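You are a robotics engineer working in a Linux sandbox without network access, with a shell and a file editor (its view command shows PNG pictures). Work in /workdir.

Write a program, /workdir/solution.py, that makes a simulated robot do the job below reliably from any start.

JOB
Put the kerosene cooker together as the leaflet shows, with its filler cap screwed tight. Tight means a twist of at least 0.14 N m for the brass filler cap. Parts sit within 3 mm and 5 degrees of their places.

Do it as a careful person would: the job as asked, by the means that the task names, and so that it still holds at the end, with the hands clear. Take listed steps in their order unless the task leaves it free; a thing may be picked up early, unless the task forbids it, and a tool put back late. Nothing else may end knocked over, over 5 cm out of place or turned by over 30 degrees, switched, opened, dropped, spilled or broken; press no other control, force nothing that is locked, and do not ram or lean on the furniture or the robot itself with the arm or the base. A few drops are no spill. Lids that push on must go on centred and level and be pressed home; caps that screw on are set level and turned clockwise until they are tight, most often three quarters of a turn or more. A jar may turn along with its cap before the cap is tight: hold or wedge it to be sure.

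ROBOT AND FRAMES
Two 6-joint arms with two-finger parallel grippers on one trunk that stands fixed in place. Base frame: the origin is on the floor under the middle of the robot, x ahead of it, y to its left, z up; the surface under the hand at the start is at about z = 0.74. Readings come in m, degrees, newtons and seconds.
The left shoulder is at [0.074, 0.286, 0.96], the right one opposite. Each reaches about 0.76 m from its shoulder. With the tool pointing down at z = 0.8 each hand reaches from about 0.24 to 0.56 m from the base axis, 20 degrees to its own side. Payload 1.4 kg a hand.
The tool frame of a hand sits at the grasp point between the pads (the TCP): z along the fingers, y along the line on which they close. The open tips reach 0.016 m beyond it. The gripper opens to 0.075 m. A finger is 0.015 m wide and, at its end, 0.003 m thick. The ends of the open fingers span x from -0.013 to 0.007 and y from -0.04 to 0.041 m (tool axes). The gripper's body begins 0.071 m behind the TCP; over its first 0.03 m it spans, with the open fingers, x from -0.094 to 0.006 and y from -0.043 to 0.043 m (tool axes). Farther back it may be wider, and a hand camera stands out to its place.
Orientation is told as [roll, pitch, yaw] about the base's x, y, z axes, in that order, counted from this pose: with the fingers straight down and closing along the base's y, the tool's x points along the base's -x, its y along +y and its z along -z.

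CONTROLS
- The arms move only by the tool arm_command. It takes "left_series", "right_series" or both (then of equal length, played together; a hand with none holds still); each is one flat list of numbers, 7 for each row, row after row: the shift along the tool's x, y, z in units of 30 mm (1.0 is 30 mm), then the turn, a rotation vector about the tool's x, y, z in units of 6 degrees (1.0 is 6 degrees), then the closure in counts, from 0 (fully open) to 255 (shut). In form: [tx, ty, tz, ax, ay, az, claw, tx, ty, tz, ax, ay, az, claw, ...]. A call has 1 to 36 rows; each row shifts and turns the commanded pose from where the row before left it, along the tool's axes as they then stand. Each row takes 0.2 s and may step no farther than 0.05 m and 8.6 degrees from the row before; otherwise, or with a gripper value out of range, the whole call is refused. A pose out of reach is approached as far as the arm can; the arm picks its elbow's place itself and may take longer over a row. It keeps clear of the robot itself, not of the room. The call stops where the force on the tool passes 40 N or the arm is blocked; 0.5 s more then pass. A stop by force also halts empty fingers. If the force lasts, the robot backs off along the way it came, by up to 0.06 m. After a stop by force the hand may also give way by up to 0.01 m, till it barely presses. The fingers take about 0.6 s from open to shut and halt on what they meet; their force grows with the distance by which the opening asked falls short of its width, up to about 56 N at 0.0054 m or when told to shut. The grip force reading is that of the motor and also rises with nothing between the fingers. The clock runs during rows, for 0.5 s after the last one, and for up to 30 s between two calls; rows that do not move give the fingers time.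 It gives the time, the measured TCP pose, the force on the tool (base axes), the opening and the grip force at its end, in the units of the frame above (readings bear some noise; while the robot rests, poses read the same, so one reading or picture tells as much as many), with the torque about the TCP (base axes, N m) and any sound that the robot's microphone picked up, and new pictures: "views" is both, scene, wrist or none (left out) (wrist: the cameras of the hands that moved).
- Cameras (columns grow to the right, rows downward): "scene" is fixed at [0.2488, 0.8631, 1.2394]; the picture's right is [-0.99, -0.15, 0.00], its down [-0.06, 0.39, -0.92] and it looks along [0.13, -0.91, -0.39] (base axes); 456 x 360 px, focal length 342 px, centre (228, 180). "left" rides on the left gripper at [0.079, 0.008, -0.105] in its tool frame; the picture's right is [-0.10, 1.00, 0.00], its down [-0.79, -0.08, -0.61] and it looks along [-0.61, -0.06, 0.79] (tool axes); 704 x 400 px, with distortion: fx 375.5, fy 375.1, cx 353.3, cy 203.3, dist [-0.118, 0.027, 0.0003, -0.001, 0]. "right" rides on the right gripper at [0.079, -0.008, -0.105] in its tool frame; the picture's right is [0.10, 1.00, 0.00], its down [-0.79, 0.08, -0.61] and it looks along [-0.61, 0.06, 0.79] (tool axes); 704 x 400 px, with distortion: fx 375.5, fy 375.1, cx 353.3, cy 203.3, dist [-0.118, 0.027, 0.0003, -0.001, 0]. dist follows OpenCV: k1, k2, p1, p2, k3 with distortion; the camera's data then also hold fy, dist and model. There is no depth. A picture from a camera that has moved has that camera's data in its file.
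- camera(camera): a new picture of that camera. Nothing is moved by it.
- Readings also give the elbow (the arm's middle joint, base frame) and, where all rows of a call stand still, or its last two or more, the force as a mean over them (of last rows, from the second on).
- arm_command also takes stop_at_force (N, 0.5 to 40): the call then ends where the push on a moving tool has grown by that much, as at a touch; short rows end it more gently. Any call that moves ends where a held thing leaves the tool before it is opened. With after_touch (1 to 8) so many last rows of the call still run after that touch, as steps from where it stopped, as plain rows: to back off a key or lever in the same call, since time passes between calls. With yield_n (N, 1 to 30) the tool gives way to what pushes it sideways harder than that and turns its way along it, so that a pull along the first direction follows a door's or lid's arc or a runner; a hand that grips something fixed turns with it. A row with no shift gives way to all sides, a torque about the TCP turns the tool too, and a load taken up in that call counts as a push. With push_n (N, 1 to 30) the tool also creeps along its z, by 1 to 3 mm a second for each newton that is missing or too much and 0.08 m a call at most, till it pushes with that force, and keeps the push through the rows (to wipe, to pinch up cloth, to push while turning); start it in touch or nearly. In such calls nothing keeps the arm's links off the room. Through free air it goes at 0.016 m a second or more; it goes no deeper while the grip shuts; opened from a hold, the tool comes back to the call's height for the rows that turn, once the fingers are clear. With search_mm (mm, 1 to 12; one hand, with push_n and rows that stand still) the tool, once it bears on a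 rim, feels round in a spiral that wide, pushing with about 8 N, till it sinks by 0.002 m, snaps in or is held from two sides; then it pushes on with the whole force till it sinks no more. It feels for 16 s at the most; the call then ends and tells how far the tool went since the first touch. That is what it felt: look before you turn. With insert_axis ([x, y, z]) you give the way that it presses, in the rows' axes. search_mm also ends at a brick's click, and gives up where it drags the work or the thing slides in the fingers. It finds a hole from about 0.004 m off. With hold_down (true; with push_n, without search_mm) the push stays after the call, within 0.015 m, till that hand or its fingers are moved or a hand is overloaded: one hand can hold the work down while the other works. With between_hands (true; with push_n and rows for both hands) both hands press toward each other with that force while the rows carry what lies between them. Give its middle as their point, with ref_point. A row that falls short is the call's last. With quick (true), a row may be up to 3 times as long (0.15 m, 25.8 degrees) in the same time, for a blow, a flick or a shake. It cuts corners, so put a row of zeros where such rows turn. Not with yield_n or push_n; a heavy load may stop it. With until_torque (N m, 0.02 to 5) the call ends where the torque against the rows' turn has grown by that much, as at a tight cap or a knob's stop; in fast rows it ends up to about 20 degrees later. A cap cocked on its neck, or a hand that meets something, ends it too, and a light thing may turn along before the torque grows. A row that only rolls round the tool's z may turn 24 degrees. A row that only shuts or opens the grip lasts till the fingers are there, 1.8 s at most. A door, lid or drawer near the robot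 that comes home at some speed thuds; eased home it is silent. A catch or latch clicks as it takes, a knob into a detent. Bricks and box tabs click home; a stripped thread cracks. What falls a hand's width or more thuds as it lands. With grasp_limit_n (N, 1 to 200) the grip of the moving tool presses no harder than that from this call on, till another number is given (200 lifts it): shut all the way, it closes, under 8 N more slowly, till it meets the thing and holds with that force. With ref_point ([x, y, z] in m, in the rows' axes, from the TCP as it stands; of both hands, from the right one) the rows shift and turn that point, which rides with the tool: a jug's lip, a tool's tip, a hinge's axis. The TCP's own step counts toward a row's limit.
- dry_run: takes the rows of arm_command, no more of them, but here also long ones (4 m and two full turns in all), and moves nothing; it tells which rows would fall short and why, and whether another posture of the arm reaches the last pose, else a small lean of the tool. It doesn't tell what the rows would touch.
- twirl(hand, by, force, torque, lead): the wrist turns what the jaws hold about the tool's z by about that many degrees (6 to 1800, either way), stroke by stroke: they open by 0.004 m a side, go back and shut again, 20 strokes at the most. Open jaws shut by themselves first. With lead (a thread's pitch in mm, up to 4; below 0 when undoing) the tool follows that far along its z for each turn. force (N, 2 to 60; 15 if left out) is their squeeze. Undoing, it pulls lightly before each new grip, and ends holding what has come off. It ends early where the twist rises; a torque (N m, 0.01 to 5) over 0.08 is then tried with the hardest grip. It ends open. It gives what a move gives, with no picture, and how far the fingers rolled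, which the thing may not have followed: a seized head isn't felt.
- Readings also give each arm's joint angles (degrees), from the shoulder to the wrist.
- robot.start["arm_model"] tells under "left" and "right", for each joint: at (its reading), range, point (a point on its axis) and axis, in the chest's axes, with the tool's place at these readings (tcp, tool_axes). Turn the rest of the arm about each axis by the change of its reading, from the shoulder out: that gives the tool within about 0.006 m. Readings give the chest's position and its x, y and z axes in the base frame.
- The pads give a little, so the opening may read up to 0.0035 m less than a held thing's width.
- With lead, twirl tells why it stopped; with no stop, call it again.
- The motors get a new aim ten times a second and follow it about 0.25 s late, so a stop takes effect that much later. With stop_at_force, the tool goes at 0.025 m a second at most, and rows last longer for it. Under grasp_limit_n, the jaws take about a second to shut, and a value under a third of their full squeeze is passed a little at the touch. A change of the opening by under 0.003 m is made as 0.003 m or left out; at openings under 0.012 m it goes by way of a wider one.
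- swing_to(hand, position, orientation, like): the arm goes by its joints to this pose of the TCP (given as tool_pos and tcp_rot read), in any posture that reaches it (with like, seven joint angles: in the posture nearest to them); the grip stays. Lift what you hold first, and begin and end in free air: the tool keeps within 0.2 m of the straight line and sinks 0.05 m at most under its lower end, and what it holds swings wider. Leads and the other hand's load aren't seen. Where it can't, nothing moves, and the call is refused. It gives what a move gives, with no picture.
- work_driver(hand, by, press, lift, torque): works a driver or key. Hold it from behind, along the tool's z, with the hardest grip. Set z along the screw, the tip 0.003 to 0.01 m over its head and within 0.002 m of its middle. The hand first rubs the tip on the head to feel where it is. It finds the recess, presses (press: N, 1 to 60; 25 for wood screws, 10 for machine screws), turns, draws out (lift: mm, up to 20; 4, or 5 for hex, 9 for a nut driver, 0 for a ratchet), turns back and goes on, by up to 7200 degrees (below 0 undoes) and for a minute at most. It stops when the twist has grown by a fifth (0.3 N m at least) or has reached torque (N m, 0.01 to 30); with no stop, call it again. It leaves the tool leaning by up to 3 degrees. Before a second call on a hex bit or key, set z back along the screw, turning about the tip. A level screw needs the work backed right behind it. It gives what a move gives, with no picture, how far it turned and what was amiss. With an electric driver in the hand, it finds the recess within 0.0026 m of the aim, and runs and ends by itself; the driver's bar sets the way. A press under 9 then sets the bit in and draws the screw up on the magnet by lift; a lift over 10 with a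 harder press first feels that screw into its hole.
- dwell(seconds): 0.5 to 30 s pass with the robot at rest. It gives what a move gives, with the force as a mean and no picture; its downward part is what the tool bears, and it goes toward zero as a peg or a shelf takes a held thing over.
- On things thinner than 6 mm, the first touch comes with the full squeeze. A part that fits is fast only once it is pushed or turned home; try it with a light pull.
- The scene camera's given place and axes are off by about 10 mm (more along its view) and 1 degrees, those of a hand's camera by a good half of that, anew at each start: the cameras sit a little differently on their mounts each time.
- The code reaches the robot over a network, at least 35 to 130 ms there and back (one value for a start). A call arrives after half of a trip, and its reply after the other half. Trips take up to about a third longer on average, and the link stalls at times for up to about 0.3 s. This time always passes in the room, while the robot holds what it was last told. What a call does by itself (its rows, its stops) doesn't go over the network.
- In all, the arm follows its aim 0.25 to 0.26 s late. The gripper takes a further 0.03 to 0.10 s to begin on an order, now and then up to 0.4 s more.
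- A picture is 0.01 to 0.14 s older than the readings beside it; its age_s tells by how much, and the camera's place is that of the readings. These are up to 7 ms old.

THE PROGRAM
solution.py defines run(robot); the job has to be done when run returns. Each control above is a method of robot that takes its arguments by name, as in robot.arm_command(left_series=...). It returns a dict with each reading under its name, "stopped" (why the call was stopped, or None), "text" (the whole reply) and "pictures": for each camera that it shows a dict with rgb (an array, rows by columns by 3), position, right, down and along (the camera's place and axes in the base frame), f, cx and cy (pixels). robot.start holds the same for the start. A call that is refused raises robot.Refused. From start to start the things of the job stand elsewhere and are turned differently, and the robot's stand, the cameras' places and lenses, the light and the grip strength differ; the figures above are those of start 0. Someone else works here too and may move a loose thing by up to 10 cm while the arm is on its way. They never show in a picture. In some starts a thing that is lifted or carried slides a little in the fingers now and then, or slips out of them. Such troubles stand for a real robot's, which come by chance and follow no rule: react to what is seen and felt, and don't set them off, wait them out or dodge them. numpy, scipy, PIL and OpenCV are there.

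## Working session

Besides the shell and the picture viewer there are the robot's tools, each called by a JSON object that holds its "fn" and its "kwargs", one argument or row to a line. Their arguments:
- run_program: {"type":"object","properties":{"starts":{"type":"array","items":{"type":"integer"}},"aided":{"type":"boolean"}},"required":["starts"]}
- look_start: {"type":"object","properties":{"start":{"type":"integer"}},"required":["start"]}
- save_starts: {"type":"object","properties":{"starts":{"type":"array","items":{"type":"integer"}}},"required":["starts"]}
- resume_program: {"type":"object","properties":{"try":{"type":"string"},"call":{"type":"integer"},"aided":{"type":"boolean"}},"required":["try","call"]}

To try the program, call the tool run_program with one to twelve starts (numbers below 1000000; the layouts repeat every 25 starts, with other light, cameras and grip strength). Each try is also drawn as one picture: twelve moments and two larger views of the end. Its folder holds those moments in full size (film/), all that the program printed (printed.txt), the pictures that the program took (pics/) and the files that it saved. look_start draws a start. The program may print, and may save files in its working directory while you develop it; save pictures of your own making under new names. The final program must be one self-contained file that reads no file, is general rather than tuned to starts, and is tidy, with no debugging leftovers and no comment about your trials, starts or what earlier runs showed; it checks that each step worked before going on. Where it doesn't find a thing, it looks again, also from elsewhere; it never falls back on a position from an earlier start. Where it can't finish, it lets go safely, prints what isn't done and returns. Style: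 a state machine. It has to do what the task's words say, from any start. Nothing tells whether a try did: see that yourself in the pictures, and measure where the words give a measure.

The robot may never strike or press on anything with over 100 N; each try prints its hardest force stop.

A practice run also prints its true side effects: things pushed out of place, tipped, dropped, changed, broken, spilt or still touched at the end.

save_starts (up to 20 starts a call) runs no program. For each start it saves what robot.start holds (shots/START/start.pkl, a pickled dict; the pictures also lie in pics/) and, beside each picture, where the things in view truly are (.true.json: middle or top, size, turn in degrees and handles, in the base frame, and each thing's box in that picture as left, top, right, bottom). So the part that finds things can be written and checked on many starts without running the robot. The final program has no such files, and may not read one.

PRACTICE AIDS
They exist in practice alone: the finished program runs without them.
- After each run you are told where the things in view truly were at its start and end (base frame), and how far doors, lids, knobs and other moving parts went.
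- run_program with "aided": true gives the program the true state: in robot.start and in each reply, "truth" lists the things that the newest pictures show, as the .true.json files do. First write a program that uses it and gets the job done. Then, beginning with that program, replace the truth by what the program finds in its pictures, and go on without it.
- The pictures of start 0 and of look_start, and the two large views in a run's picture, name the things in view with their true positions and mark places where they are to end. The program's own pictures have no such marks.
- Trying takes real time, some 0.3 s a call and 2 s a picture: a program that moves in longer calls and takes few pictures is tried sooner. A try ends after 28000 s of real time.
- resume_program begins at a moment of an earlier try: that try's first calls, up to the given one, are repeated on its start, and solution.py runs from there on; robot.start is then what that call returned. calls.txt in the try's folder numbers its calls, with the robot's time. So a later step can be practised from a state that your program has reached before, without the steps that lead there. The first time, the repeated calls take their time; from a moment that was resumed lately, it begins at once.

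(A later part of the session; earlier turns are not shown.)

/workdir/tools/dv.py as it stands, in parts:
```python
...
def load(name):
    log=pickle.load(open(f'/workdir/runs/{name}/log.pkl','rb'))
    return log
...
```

{"fn": "run_program", "kwargs": {
  "starts": [20,21,22,23,24]
}}

```text
start 20: the program ran to its end; ended at 1648 s after 643 calls; force stops 0; side effects: none; picture: runs/028_start20/film.png
truly, at the start (base frame, m): teal kerosene tank middle [0.44, 0.12, 0.787], turned -90.0 degrees; wick burner middle [0.257, 0.331, 0.791], turned -164.0 degrees; capped inner sleeve middle [0.371, 0.408, 0.791], turned 83.0 degrees; pierced outer sleeve middle [0.496, 0.494, 0.789], turned 145.0 degrees; red heat jacket middle [0.476, 0.326, 0.797], turned 176.0 degrees; cooker leg middle [0.295, -0.225, 0.827], turned -90.0 degrees; cooker leg middle [0.365, -0.225, 0.827], turned -90.0 degrees; cooker leg middle [0.435, -0.225, 0.827], turned -90.0 degrees; cooker leg middle [0.505, -0.225, 0.827], turned -90.0 degrees; black pan support middle [0.536, -0.089, 0.765], turned 12.0 degrees; brass filler cap middle [0.516, -0.288, 0.762], turned -139.0 degrees; cream work board middle [0.4, 0.12, 0.754], turned -90.0 degrees
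truly, at the end (base frame, m): teal kerosene tank middle [0.44, 0.12, 0.787], turned -90.0 degrees; wick burner middle [0.44, 0.12, 0.846], turned 123.0 degrees; capped inner sleeve middle [0.441, 0.12, 0.89], turned 16.0 degrees; pierced outer sleeve middle [0.44, 0.12, 0.888], turned 108.0 degrees; red heat jacket middle [0.44, 0.12, 0.896], turned 151.0 degrees; cooker leg middle [0.496, 0.175, 0.882], turned -79.0 degrees; cooker leg middle [0.386, 0.176, 0.882], turned -46.0 degrees; cooker leg middle [0.495, 0.065, 0.882], turned -57.0 degrees; cooker leg middle [0.384, 0.066, 0.882], turned -57.0 degrees; black pan support middle [0.44, 0.12, 0.955], turned -1.0 degrees; brass filler cap middle [0.364, 0.121, 0.822], turned 173.0 degrees; cream work board middle [0.4, 0.12, 0.754], turned -90.0 degrees
The cooker is assembled, its cap tight.

start 21: the program ran to its end; ended at 1484 s after 599 calls; force stops 0; side effects: none; picture: runs/028_start21/film.png
truly, at the start (base frame, m): teal kerosene tank middle [0.467, -0.084, 0.787], turned 6.0 degrees; wick burner middle [0.318, 0.247, 0.791], turned 39.0 degrees; capped inner sleeve middle [0.289, -0.045, 0.791], turned -80.0 degrees; pierced outer sleeve middle [0.475, 0.268, 0.789], turned -6.0 degrees; red heat jacket middle [0.505, 0.105, 0.797], turned -153.0 degrees; cooker leg middle [0.31, -0.425, 0.827], turned -89.0 degrees; cooker leg middle [0.38, -0.424, 0.827], turned -89.0 degrees; cooker leg middle [0.45, -0.422, 0.827], turned -89.0 degrees; cooker leg middle [0.52, -0.421, 0.827], turned -89.0 degrees; black pan support middle [0.498, -0.316, 0.765], turned -97.0 degrees; brass filler cap middle [0.31, -0.182, 0.762], turned -111.0 degrees; cream work board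 middle [0.408, -0.078, 0.754], turned -89.0 degrees
truly, at the end (base frame, m): teal kerosene tank middle [0.466, -0.084, 0.787], turned 5.0 degrees; wick burner middle [0.466, -0.083, 0.846], turned 42.0 degrees; pierced outer sleeve middle [0.467, -0.084, 0.888], turned -55.0 degrees; red heat jacket middle [0.467, -0.083, 0.896], turned -170.0 degrees; cooker leg middle [0.416, -0.144, 0.882], turned -6.0 degrees; cooker leg middle [0.406, -0.034, 0.882], turned -39.0 degrees; cooker leg middle [0.516, -0.024, 0.882], turned -39.0 degrees; cooker leg middle [0.526, -0.134, 0.882], turned -28.0 degrees; black pan support middle [0.465, -0.084, 0.954], turned -85.0 degrees; brass filler cap middle [0.473, -0.159, 0.822], turned -129.0 degrees
The cooker is assembled, its cap tight.

start 22: the program ran to its end; ended at 1688 s after 666 calls; force stops 0; side effects: none; picture: runs/028_start22/film.png
truly, at the start (base frame, m): teal kerosene tank middle [0.496, -0.011, 0.787], turned -170.0 degrees; wick burner middle [0.307, 0.201, 0.791], turned -34.0 degrees; capped inner sleeve middle [0.397, 0.326, 0.791], turned -96.0 degrees; pierced outer sleeve middle [0.514, 0.352, 0.789], turned 158.0 degrees; red heat jacket middle [0.527, 0.202, 0.797], turned -90.0 degrees; cooker leg middle [0.338, -0.329, 0.827], turned -90.0 degrees; cooker leg middle [0.408, -0.328, 0.827], turned -90.0 degrees; cooker leg middle [0.478, -0.328, 0.827], turned -90.0 degrees; cooker leg middle [0.548, -0.328, 0.827], turned -90.0 degrees; black pan support middle [0.518, -0.218, 0.765], turned -179.0 degrees; brass filler cap middle [0.344, -0.086, 0.762], turned -54.0 degrees; cream work board middle [0.442, 0.017, 0.754], turned -90.0 degrees
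truly, at the end (base frame, m): teal kerosene tank middle [0.496, -0.011, 0.787], turned -170.0 degrees; wick burner middle [0.496, -0.01, 0.846], turned -69.0 degrees; capped inner sleeve middle [0.495, -0.01, 0.89], turned -134.0 degrees; pierced outer sleeve middle [0.496, -0.01, 0.888], turned 111.0 degrees; red heat jacket middle [0.496, -0.011, 0.896], turned -106.0 degrees; cooker leg middle [0.541, 0.053, 0.882], turned -69.0 degrees; cooker leg middle [0.56, -0.056, 0.882], turned -35.0 degrees; cooker leg middle [0.452, -0.075, 0.882], turned -46.0 degrees; cooker leg middle [0.433, 0.034, 0.882], turned -46.0 degrees; black pan support middle [0.497, -0.012, 0.954], turned -170.0 degrees; brass filler cap middle [0.483, 0.064, 0.822], turned -42.0 degrees
The cooker is assembled, its cap tight.

start 23: the program ran to its end; ended at 1681 s after 675 calls; force stops 0; side effects: none; picture: runs/028_start23/film.png
truly, at the start (base frame, m): teal kerosene tank middle [0.502, 0.112, 0.787], turned -90.0 degrees; wick burner middle [0.421, 0.31, 0.791], turned 74.0 degrees; capped inner sleeve middle [0.429, 0.432, 0.791], turned -1.0 degrees; pierced outer sleeve middle [0.564, 0.461, 0.789], turned -16.0 degrees; red heat jacket middle [0.56, 0.322, 0.797], turned 94.0 degrees; cooker leg middle [0.355, -0.232, 0.827], turned -90.0 degrees; cooker leg middle [0.425, -0.232, 0.827], turned -90.0 degrees; cooker leg middle [0.495, -0.232, 0.827], turned -90.0 degrees; cooker leg middle [0.565, -0.233, 0.827], turned -90.0 degrees; black pan support middle [0.614, -0.097, 0.765], turned 164.0 degrees; brass filler cap middle [0.407, -0.123, 0.762], turned 105.0 degrees
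truly, at the end (base frame, m): teal kerosene tank middle [0.502, 0.113, 0.787], turned -91.0 degrees; wick burner middle [0.503, 0.113, 0.846], turned 49.0 degrees; capped inner sleeve middle [0.503, 0.113, 0.89], turned -54.0 degrees; pierced outer sleeve middle [0.502, 0.112, 0.888], turned -59.0 degrees; red heat jacket middle [0.502, 0.113, 0.896], turned 89.0 degrees; cooker leg middle [0.557, 0.167, 0.882], turned -79.0 degrees; cooker leg middle [0.556, 0.057, 0.882], turned -57.0 degrees; cooker leg middle [0.447, 0.168, 0.882], turned -57.0 degrees; cooker leg middle [0.447, 0.058, 0.882], turned -57.0 degrees; black pan support middle [0.501, 0.112, 0.954], turned 180.0 degrees; brass filler cap middle [0.426, 0.113, 0.822], turned 123.0 degrees
The cooker is assembled, its cap tight.

start 24: the program ran to its end; ended at 1572 s after 630 calls; force stops 0; side effects: none; picture: runs/028_start24/film.png
truly, at the start (base frame, m): teal kerosene tank middle [0.44, -0.08, 0.787], turned -90.0 degrees; wick burner middle [0.36, 0.244, 0.791], turned 121.0 degrees; capped inner sleeve middle [0.501, 0.332, 0.791], turned 5.0 degrees; pierced outer sleeve middle [0.537, 0.236, 0.789], turned 4.0 degrees; red heat jacket middle [0.485, 0.105, 0.797], turned -90.0 degrees; cooker leg middle [0.295, -0.425, 0.827], turned -90.0 degrees; cooker leg middle [0.365, -0.425, 0.827], turned -90.0 degrees; cooker leg middle [0.435, -0.425, 0.827], turned -90.0 degrees; cooker leg middle [0.505, -0.425, 0.827], turned -90.0 degrees; black pan support middle [0.475, -0.29, 0.765], turned -90.0 degrees; brass filler cap middle [0.285, -0.224, 0.762], turned -63.0 degrees; cream work board middle [0.4, -0.08, 0.754], turned -90.0 degrees
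truly, at the end (base frame, m): teal kerosene tank middle [0.439, -0.08, 0.787], turned -90.0 degrees; wick burner middle [0.439, -0.079, 0.846], turned 82.0 degrees; pierced outer sleeve middle [0.439, -0.079, 0.888], turned -44.0 degrees; red heat jacket middle [0.439, -0.08, 0.896], turned -72.0 degrees; cooker leg middle [0.384, -0.025, 0.882], turned -12.0 degrees; cooker leg middle [0.384, -0.135, 0.882], turned -56.0 degrees; cooker leg middle [0.494, -0.134, 0.882], turned -33.0 degrees; cooker leg middle [0.494, -0.024, 0.882], turned -48.0 degrees; black pan support middle [0.438, -0.079, 0.954], turned -89.0 degrees; brass filler cap middle [0.363, -0.079, 0.822], turned -54.0 degrees
The cooker is assembled, its cap tight.
```

```bash
cd /workdir; md5sum solution.py; ls runs/028_start21 runs/028_start21/film; ls runs/028_start21/pics | tail -6; cat runs/028_start2*/printed.txt
```

```text
dd7468c4c113566e18e82673b6652dbb  solution.py
runs/028_start21:
calls.txt
film
film.png
pics
printed.txt
solution.py

runs/028_start21/film:
00_0s.png
01_36s.png
02_110s.png
03_163s.png
04_230s.png
05_333s.png
06_531s.png
07_744s.png
08_965s.png
09_1132s.png
10_1328s.png
11_1484s.png
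645_left.json
645_left.png
650_left.json
650_left.png
655_right.json
655_right.png
The cooker is assembled, its cap tight.
The cooker is assembled, its cap tight.
The cooker is assembled, its cap tight.
The cooker is assembled, its cap tight.
The cooker is assembled, its cap tight.
```

View /workdir/runs/028_start21/film.png

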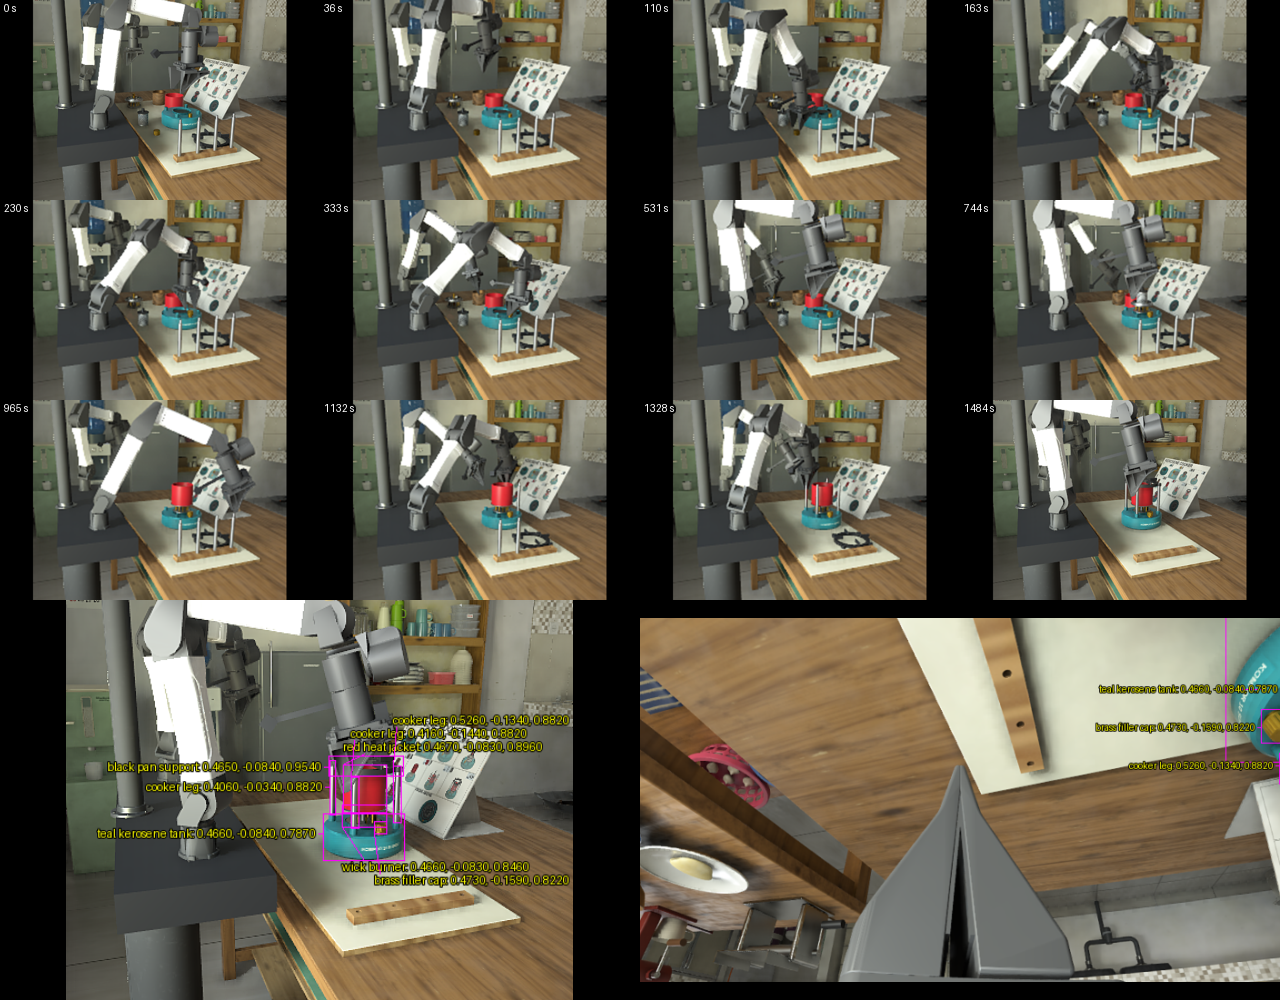

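```bash
cd /workdir; cat > tools/last.py <<'E'
import sys,glob,cv2,numpy as np
rows=[]
for d in sys.argv[1:]:
    fs=sorted(glob.glob(f'/workdir/runs/{d}/pics/*_[lr]*.png'),key=lambda f:int(f.split('/')[-1].split('_')[0]))[-4:]
    row=[]
    for f in fs:
        im=cv2.imread(f)[::-1,::-1];im=cv2.resize(im,(396,225),interpolation=cv2.INTER_AREA).copy()
        cv2.putText(im,d[4:]+' '+f.split('/')[-1][:-4],(3,14),0,.45,(0,255,255),1);row.append(im)
    rows.append(np.hstack(row))
cv2.imwrite('/workdir/v/last.png',np.vstack(rows))
E
python3 tools/last.py 028_start20 028_start21 028_start22 028_start23 028_start24; for s in 20 21 22 23 24; do awk '{print $4}' runs/028_start$s/calls.txt | sort | uniq -c | tr '\n' ' '; grep -ciE 'stop|refus' runs/028_start$s/calls.txt; done
```

```text
    459 arm_command     184 camera 0
    423 arm_command     176 camera 0
    478 arm_command     188 camera 0
    479 arm_command     196 camera 0
    447 arm_command     183 camera 0
```

View /workdir/v/last.png

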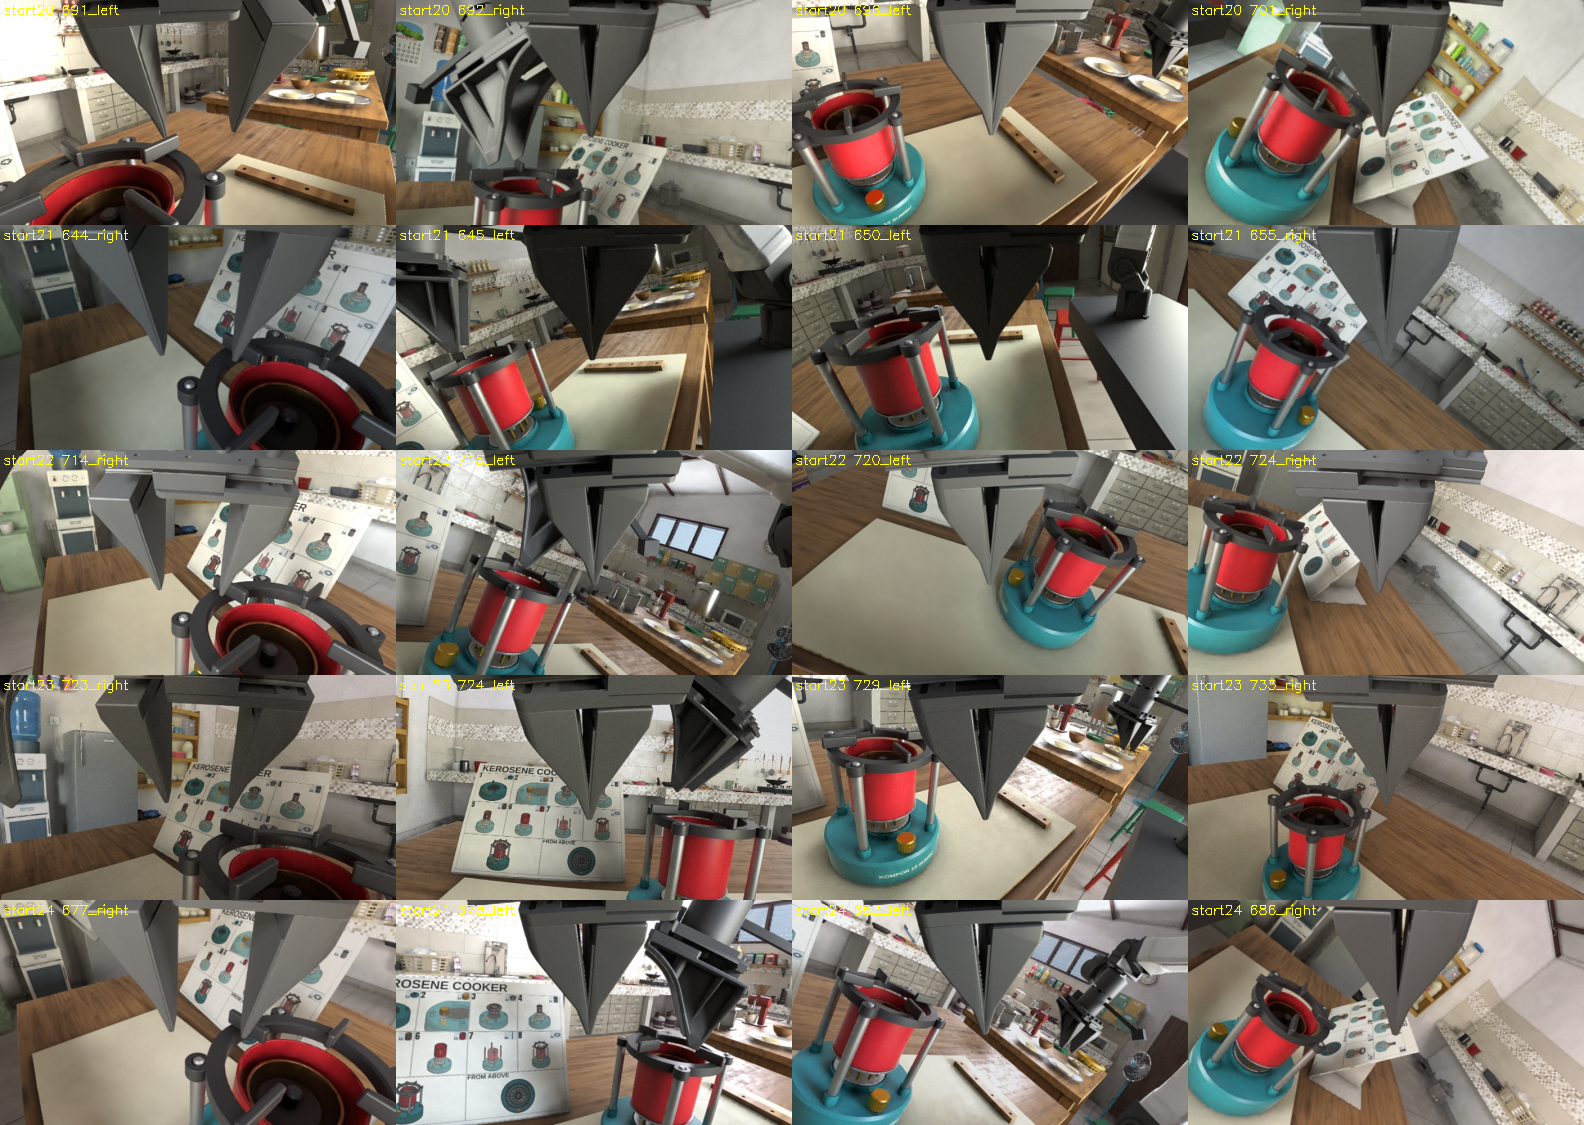

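{"fn": "run_program", "kwargs": {
  "starts": [1051,2068,3007,4403,5561]
}}

```text
start 1051: the program ran to its end; ended at 1892 s after 741 calls; force stops 0; side effects: none; picture: runs/029_start1051/film.png
truly, at the start (base frame, m): teal kerosene tank middle [0.519, -0.013, 0.787], turned -91.0 degrees; wick burner middle [0.392, 0.23, 0.791], turned 109.0 degrees; capped inner sleeve middle [0.339, 0.355, 0.791], turned 19.0 degrees; pierced outer sleeve middle [0.538, 0.363, 0.789], turned -173.0 degrees; red heat jacket middle [0.533, 0.209, 0.797], turned -90.0 degrees; cooker leg middle [0.339, -0.32, 0.827], turned -90.0 degrees; cooker leg middle [0.409, -0.32, 0.827], turned -90.0 degrees; cooker leg middle [0.479, -0.321, 0.827], turned -90.0 degrees; cooker leg middle [0.549, -0.321, 0.827], turned -90.0 degrees; black pan support middle [0.571, -0.22, 0.765], turned 87.0 degrees; brass filler cap middle [0.498, -0.443, 0.75], turned -146.0 degrees
truly, at the end (base frame, m): teal kerosene tank middle [0.519, -0.013, 0.787], turned -91.0 degrees; wick burner middle [0.518, -0.012, 0.846], turned 89.0 degrees; pierced outer sleeve middle [0.518, -0.011, 0.888], turned 164.0 degrees; red heat jacket middle [0.517, -0.011, 0.896], turned -123.0 degrees; cooker leg middle [0.574, 0.042, 0.882], turned -80.0 degrees; cooker leg middle [0.573, -0.068, 0.882], turned -57.0 degrees; cooker leg middle [0.463, -0.067, 0.882], turned -58.0 degrees; cooker leg middle [0.464, 0.043, 0.882], turned -46.0 degrees; black pan support middle [0.518, -0.012, 0.954], turned 90.0 degrees; brass filler cap middle [0.443, -0.011, 0.822], turned -165.0 degrees
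The cooker is assembled, its cap tight.

start 2068: the program ran to its end; ended at 1738 s after 686 calls; force stops 0; side effects: none; picture: runs/029_start2068/film.png
truly, at the start (base frame, m): teal kerosene tank middle [0.497, 0.073, 0.787], turned -90.0 degrees; wick burner middle [0.31, 0.085, 0.791], turned 86.0 degrees; capped inner sleeve middle [0.432, 0.363, 0.791], turned 169.0 degrees; pierced outer sleeve middle [0.574, 0.416, 0.789], turned -17.0 degrees; red heat jacket middle [0.54, 0.258, 0.797], turned -90.0 degrees; cooker leg middle [0.355, -0.274, 0.827], turned -90.0 degrees; cooker leg middle [0.425, -0.273, 0.827], turned -90.0 degrees; cooker leg middle [0.495, -0.272, 0.827], turned -90.0 degrees; cooker leg middle [0.565, -0.272, 0.827], turned -90.0 degrees; black pan support middle [0.6, -0.138, 0.765], turned 118.0 degrees; brass filler cap middle [0.275, -0.115, 0.755], turned 25.0 degrees; cream work board middle [0.457, 0.072, 0.754], turned -90.0 degrees
truly, at the end (base frame, m): teal kerosene tank middle [0.497, 0.073, 0.787], turned -90.0 degrees; wick burner middle [0.496, 0.073, 0.846], turned 108.0 degrees; capped inner sleeve middle [0.497, 0.074, 0.89], turned 127.0 degrees; pierced outer sleeve middle [0.496, 0.074, 0.888], turned -54.0 degrees; red heat jacket middle [0.496, 0.074, 0.896], turned -102.0 degrees; cooker leg middle [0.551, 0.128, 0.882], turned -79.0 degrees; cooker leg middle [0.441, 0.128, 0.882], turned -54.0 degrees; cooker leg middle [0.551, 0.018, 0.882], turned -46.0 degrees; cooker leg middle [0.441, 0.018, 0.882], turned -44.0 degrees; black pan support middle [0.495, 0.073, 0.954], turned -180.0 degrees; brass filler cap middle [0.421, 0.073, 0.822], turned 144.0 degrees
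The cooker is assembled, its cap tight.

start 3007: the program ran to its end; ended at 1871 s after 720 calls; force stops 0; side effects: none; picture: runs/029_start3007/film.png
truly, at the start (base frame, m): teal kerosene tank middle [0.49, 0.117, 0.787], turned -90.0 degrees; wick burner middle [0.322, 0.318, 0.791], turned 82.0 degrees; capped inner sleeve middle [0.286, 0.427, 0.791], turned -16.0 degrees; pierced outer sleeve middle [0.571, 0.434, 0.789], turned -172.0 degrees; red heat jacket middle [0.568, 0.303, 0.797], turned 114.0 degrees; cooker leg middle [0.348, -0.229, 0.827], turned -90.0 degrees; cooker leg middle [0.418, -0.228, 0.827], turned -90.0 degrees; cooker leg middle [0.488, -0.228, 0.827], turned -90.0 degrees; cooker leg middle [0.558, -0.227, 0.827], turned -90.0 degrees; black pan support middle [0.625, -0.079, 0.765], turned 12.0 degrees; brass filler cap middle [0.401, -0.183, 0.762], turned 123.0 degrees; cream work board middle [0.45, 0.117, 0.754], turned -90.0 degrees
truly, at the end (base frame, m): teal kerosene tank middle [0.489, 0.118, 0.787], turned -90.0 degrees; wick burner middle [0.489, 0.118, 0.846], turned 32.0 degrees; capped inner sleeve middle [0.489, 0.118, 0.89], turned -95.0 degrees; pierced outer sleeve middle [0.489, 0.119, 0.888], turned 150.0 degrees; red heat jacket middle [0.488, 0.119, 0.896], turned 100.0 degrees; cooker leg middle [0.544, 0.172, 0.882], turned -79.0 degrees; cooker leg middle [0.434, 0.172, 0.882], turned -57.0 degrees; cooker leg middle [0.544, 0.062, 0.882], turned -43.0 degrees; cooker leg middle [0.434, 0.062, 0.882], turned -45.0 degrees; black pan support middle [0.489, 0.117, 0.954], turned 0.0 degrees; brass filler cap middle [0.413, 0.119, 0.822], turned 161.0 degrees
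The cooker is assembled, its cap tight.

start 4403: the program ran to its end; ended at 1676 s after 644 calls; force stops 0; side effects: none; picture: runs/029_start4403/film.png
truly, at the start (base frame, m): teal kerosene tank middle [0.384, -0.12, 0.787], turned 7.0 degrees; wick burner middle [0.392, 0.377, 0.791], turned -64.0 degrees; capped inner sleeve middle [0.507, 0.373, 0.791], turned 98.0 degrees; pierced outer sleeve middle [0.594, 0.397, 0.789], turned -83.0 degrees; red heat jacket middle [0.557, 0.262, 0.797], turned 168.0 degrees; cooker leg middle [0.345, -0.275, 0.827], turned -90.0 degrees; cooker leg middle [0.415, -0.275, 0.827], turned -90.0 degrees; cooker leg middle [0.485, -0.275, 0.827], turned -90.0 degrees; cooker leg middle [0.555, -0.275, 0.827], turned -90.0 degrees; black pan support middle [0.612, -0.174, 0.765], turned 91.0 degrees; brass filler cap middle [0.32, 0.099, 0.762], turned 66.0 degrees; cream work board middle [0.45, 0.07, 0.754], turned -90.0 degrees
truly, at the end (base frame, m): teal kerosene tank middle [0.384, -0.119, 0.787], turned 7.0 degrees; wick burner middle [0.383, -0.12, 0.846], turned -138.0 degrees; pierced outer sleeve middle [0.383, -0.119, 0.888], turned -140.0 degrees; red heat jacket middle [0.383, -0.119, 0.896], turned 127.0 degrees; cooker leg middle [0.322, -0.071, 0.882], turned -38.0 degrees; cooker leg middle [0.335, -0.18, 0.882], turned -38.0 degrees; cooker leg middle [0.444, -0.168, 0.882], turned -72.0 degrees; cooker leg middle [0.432, -0.058, 0.882], turned -50.0 degrees; black pan support middle [0.383, -0.119, 0.954], turned 96.0 degrees; brass filler cap middle [0.393, -0.195, 0.822], turned 36.0 degrees
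The cooker is assembled, its cap tight.

start 5561: the program ran to its end; ended at 1732 s after 669 calls; force stops 0; side effects: none; picture: runs/029_start5561/film.png
truly, at the start (base frame, m): teal kerosene tank middle [0.442, -0.088, 0.787], turned -91.0 degrees; wick burner middle [0.261, 0.016, 0.791], turned 42.0 degrees; capped inner sleeve middle [0.331, 0.278, 0.791], turned 92.0 degrees; pierced outer sleeve middle [0.534, 0.255, 0.789], turned 135.0 degrees; red heat jacket middle [0.476, 0.109, 0.797], turned -69.0 degrees; cooker leg middle [0.294, -0.431, 0.827], turned -91.0 degrees; cooker leg middle [0.364, -0.432, 0.827], turned -91.0 degrees; cooker leg middle [0.434, -0.433, 0.827], turned -91.0 degrees; cooker leg middle [0.504, -0.433, 0.827], turned -91.0 degrees; black pan support middle [0.528, -0.324, 0.765], turned 92.0 degrees; brass filler cap middle [0.231, -0.503, 0.762], turned -2.0 degrees; cream work board middle [0.402, -0.087, 0.754], turned -91.0 degrees
truly, at the end (base frame, m): teal kerosene tank middle [0.442, -0.087, 0.787], turned -91.0 degrees; wick burner middle [0.441, -0.088, 0.846], turned 8.0 degrees; pierced outer sleeve middle [0.441, -0.087, 0.888], turned 106.0 degrees; red heat jacket middle [0.442, -0.088, 0.896], turned -56.0 degrees; cooker leg middle [0.496, -0.143, 0.882], turned -34.0 degrees; cooker leg middle [0.386, -0.141, 0.882], turned -34.0 degrees; cooker leg middle [0.387, -0.031, 0.882], turned -35.0 degrees; cooker leg middle [0.497, -0.033, 0.882], turned -47.0 degrees; black pan support middle [0.441, -0.087, 0.954], turned 89.0 degrees; brass filler cap middle [0.366, -0.086, 0.822], turned 115.0 degrees
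The cooker is assembled, its cap tight.
```

```bash
cd /workdir; md5sum solution.py runs/02[89]_*/solution.py | cut -c1-32 | sort | uniq -c; python3 tools/last.py 029_start1051 029_start2068 029_start3007 029_start4403 029_start5561; cat > tools/lifts.py <<'E'
import glob,json,numpy as np
for d in sorted(glob.glob('/workdir/runs/02[89]_*')):
    calls=[l.split() for l in open(d+'/calls.txt') if l[0].isdigit()]
    cams=[int(c[0]) for c in calls if c[3]=='camera']
    fs=sorted([f for f in glob.glob(d+'/pics/*_[lr]*.json') if not f.split('/')[-1].startswith('000')],key=lambda f:int(f.split('/')[-1].split('_')[0]))
    P=[]
    for f in fs:
        j=json.load(open(f));j=j.get('camera',j) if isinstance(j.get('camera'),dict) else j;side='left' in f
        R=np.array([j['right'],j['down'],j['along']]).T;s=1 if side else -1
        M=np.array([[-.1*s,1,0],[-.79,-.08*s,-.61],[-.61,-.06*s,.79]]).T
        P.append((side,np.array(j['position'])-R@M.T@np.array([.079,.008*s,-.105])))
    assert len(P)==len(cams),(len(P),len(cams))
    out=[]
    for k in range(1,len(P)):
        m=P[k][1]-P[k-1][1]
        if P[k][0]==P[k-1][0] and cams[k]-cams[k-1]==4 and .014<m[2]<.045 and np.hypot(*m[:2])<.015:
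            out.append('c%d(%.2f,%.2f,%.2f)'%(cams[k-1],*P[k-1][1]))
    print(d.split('/')[-1],len(out),' '.join(out))
E
python3 tools/lifts.py
```

```text
     11 dd7468c4c113566e18e82673b6652dbb
028_start20 10 c58(0.52,-0.29,0.78) c222(0.26,0.33,0.82) c270(0.37,0.41,0.83) c318(0.48,0.53,0.83) c363(0.46,0.37,0.85) c419(0.29,-0.22,0.88) c468(0.43,-0.23,0.87) c521(0.36,-0.22,0.88) c563(0.50,-0.23,0.88) c602(0.49,-0.15,0.78)
028_start21 10 c56(0.31,-0.18,0.77) c203(0.31,0.25,0.83) c251(0.29,-0.04,0.84) c293(0.46,0.31,0.83) c345(0.46,0.14,0.86) c387(0.51,-0.42,0.88) c434(0.44,-0.42,0.87) c471(0.31,-0.43,0.88) c507(0.38,-0.42,0.87) c552(0.45,-0.26,0.77)
028_start22 10 c57(0.34,-0.10,0.78) c211(0.30,0.20,0.83) c254(0.39,0.33,0.83) c317(0.50,0.39,0.83) c367(0.53,0.25,0.85) c417(0.40,-0.33,0.87) c482(0.33,-0.33,0.89) c529(0.48,-0.33,0.88) c568(0.54,-0.33,0.88) c615(0.46,-0.17,0.77)
028_start23 10 c60(0.41,-0.12,0.78) c212(0.42,0.31,0.82) c258(0.43,0.43,0.83) c304(0.57,0.42,0.83) c349(0.55,0.37,0.84) c410(0.35,-0.22,0.88) c452(0.42,-0.23,0.90) c521(0.49,-0.23,0.90) c565(0.56,-0.23,0.90) c626(0.57,-0.03,0.80)
028_start24 10 c57(0.28,-0.22,0.77) c196(0.35,0.24,0.83) c246(0.50,0.33,0.84) c293(0.53,0.27,0.84) c343(0.49,0.06,0.85) c385(0.50,-0.42,0.88) c436(0.43,-0.42,0.88) c488(0.29,-0.42,0.87) c530(0.36,-0.43,0.88) c576(0.42,-0.24,0.77)
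029_start1051 11 c58(0.49,-0.44,0.76) c94(0.33,-0.12,0.78) c233(0.39,0.23,0.83) c315(0.35,0.26,0.84) c360(0.53,0.40,0.84) c399(0.53,0.26,0.85) c479(0.33,-0.32,0.88) c538(0.40,-0.32,0.87) c584(0.54,-0.32,0.88) c631(0.48,-0.32,0.87) c686(0.52,-0.17,0.77)
029_start2068 10 c60(0.27,-0.13,0.77) c211(0.31,0.08,0.83) c256(0.43,0.37,0.83) c305(0.55,0.45,0.83) c346(0.54,0.31,0.85) c403(0.35,-0.28,0.88) c463(0.49,-0.27,0.88) c515(0.42,-0.27,0.88) c561(0.56,-0.27,0.88) c611(0.57,-0.21,0.78)
029_start3007 10 c67(0.40,-0.17,0.77) c214(0.32,0.31,0.82) c254(0.29,0.42,0.83) c326(0.55,0.47,0.83) c391(0.55,0.35,0.84) c449(0.35,-0.21,0.87) c493(0.48,-0.23,0.87) c535(0.41,-0.23,0.87) c578(0.55,-0.23,0.88) c648(0.56,-0.05,0.78)
029_start4403 10 c56(0.32,0.10,0.78) c244(0.39,0.38,0.83) c284(0.50,0.38,0.84) c326(0.58,0.43,0.84) c377(0.55,0.31,0.85) c421(0.48,-0.27,0.88) c463(0.55,-0.28,0.88) c502(0.41,-0.27,0.87) c546(0.34,-0.27,0.88) c597(0.56,-0.12,0.77)
029_start5561 10 c66(0.24,-0.50,0.78) c219(0.26,0.01,0.83) c263(0.33,0.28,0.84) c313(0.53,0.29,0.84) c370(0.49,0.06,0.85) c442(0.50,-0.43,0.87) c478(0.29,-0.42,0.87) c528(0.43,-0.43,0.87) c568(0.36,-0.43,0.87) c616(0.47,-0.28,0.77)
```

View /workdir/v/last.png

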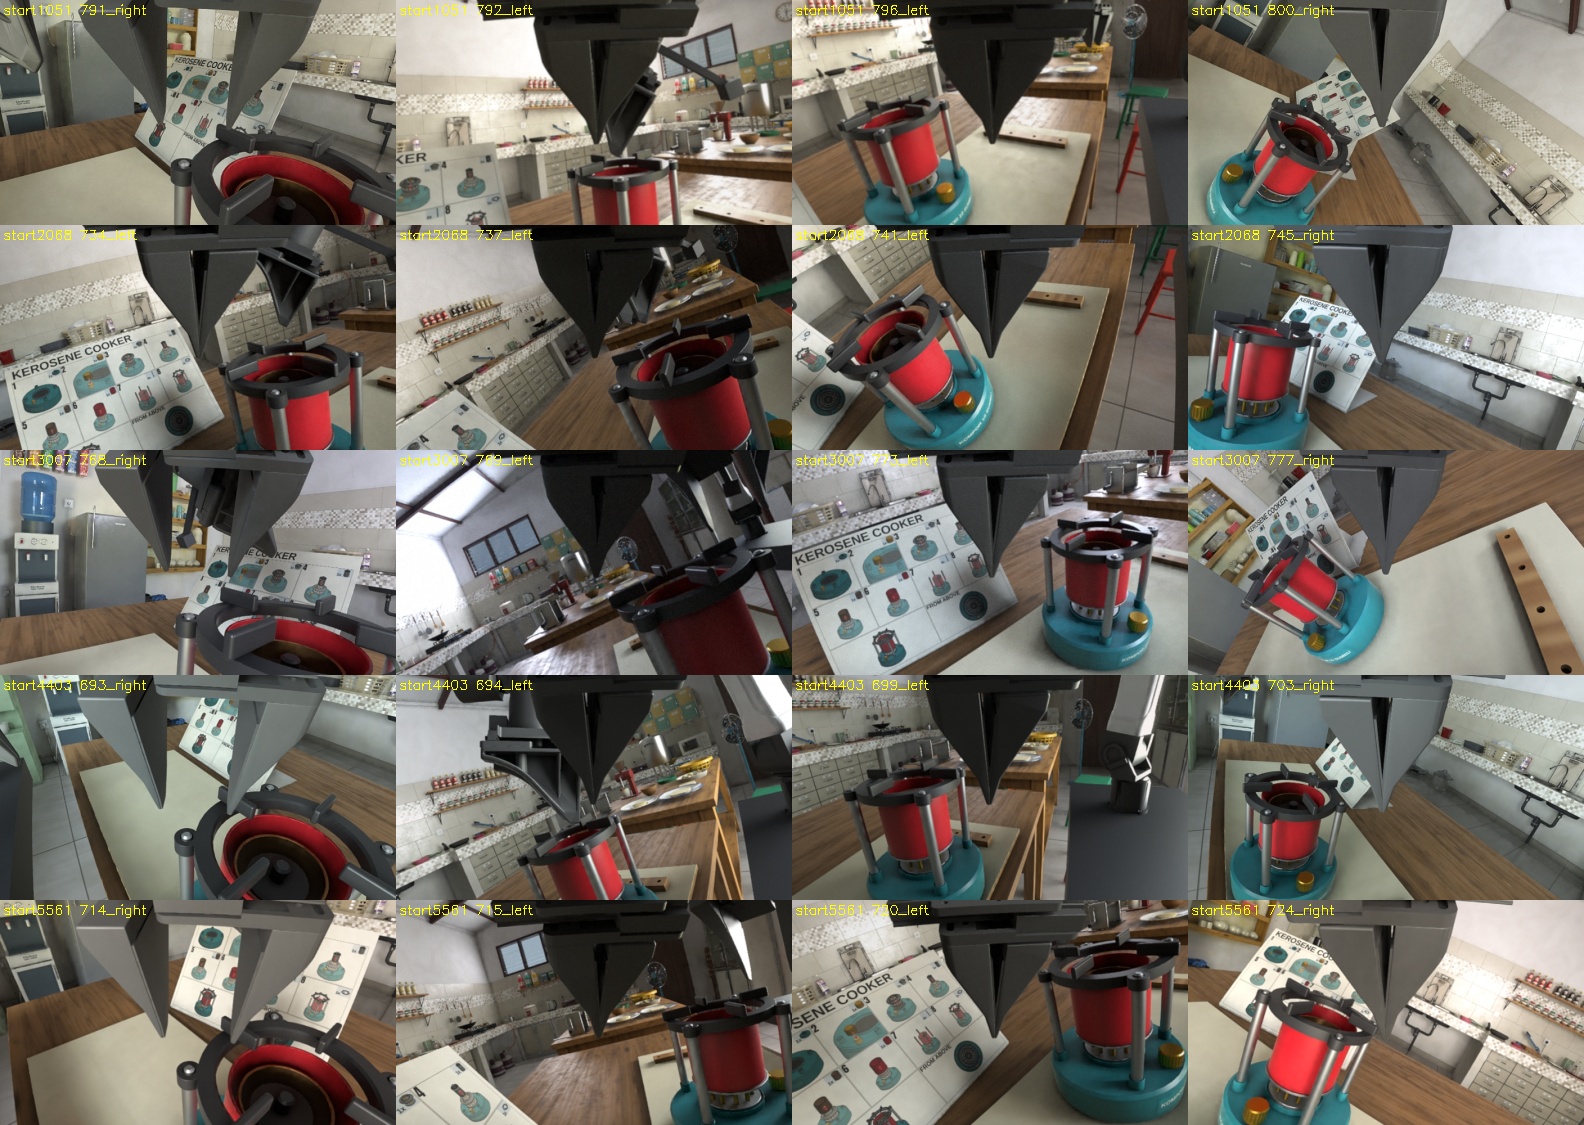

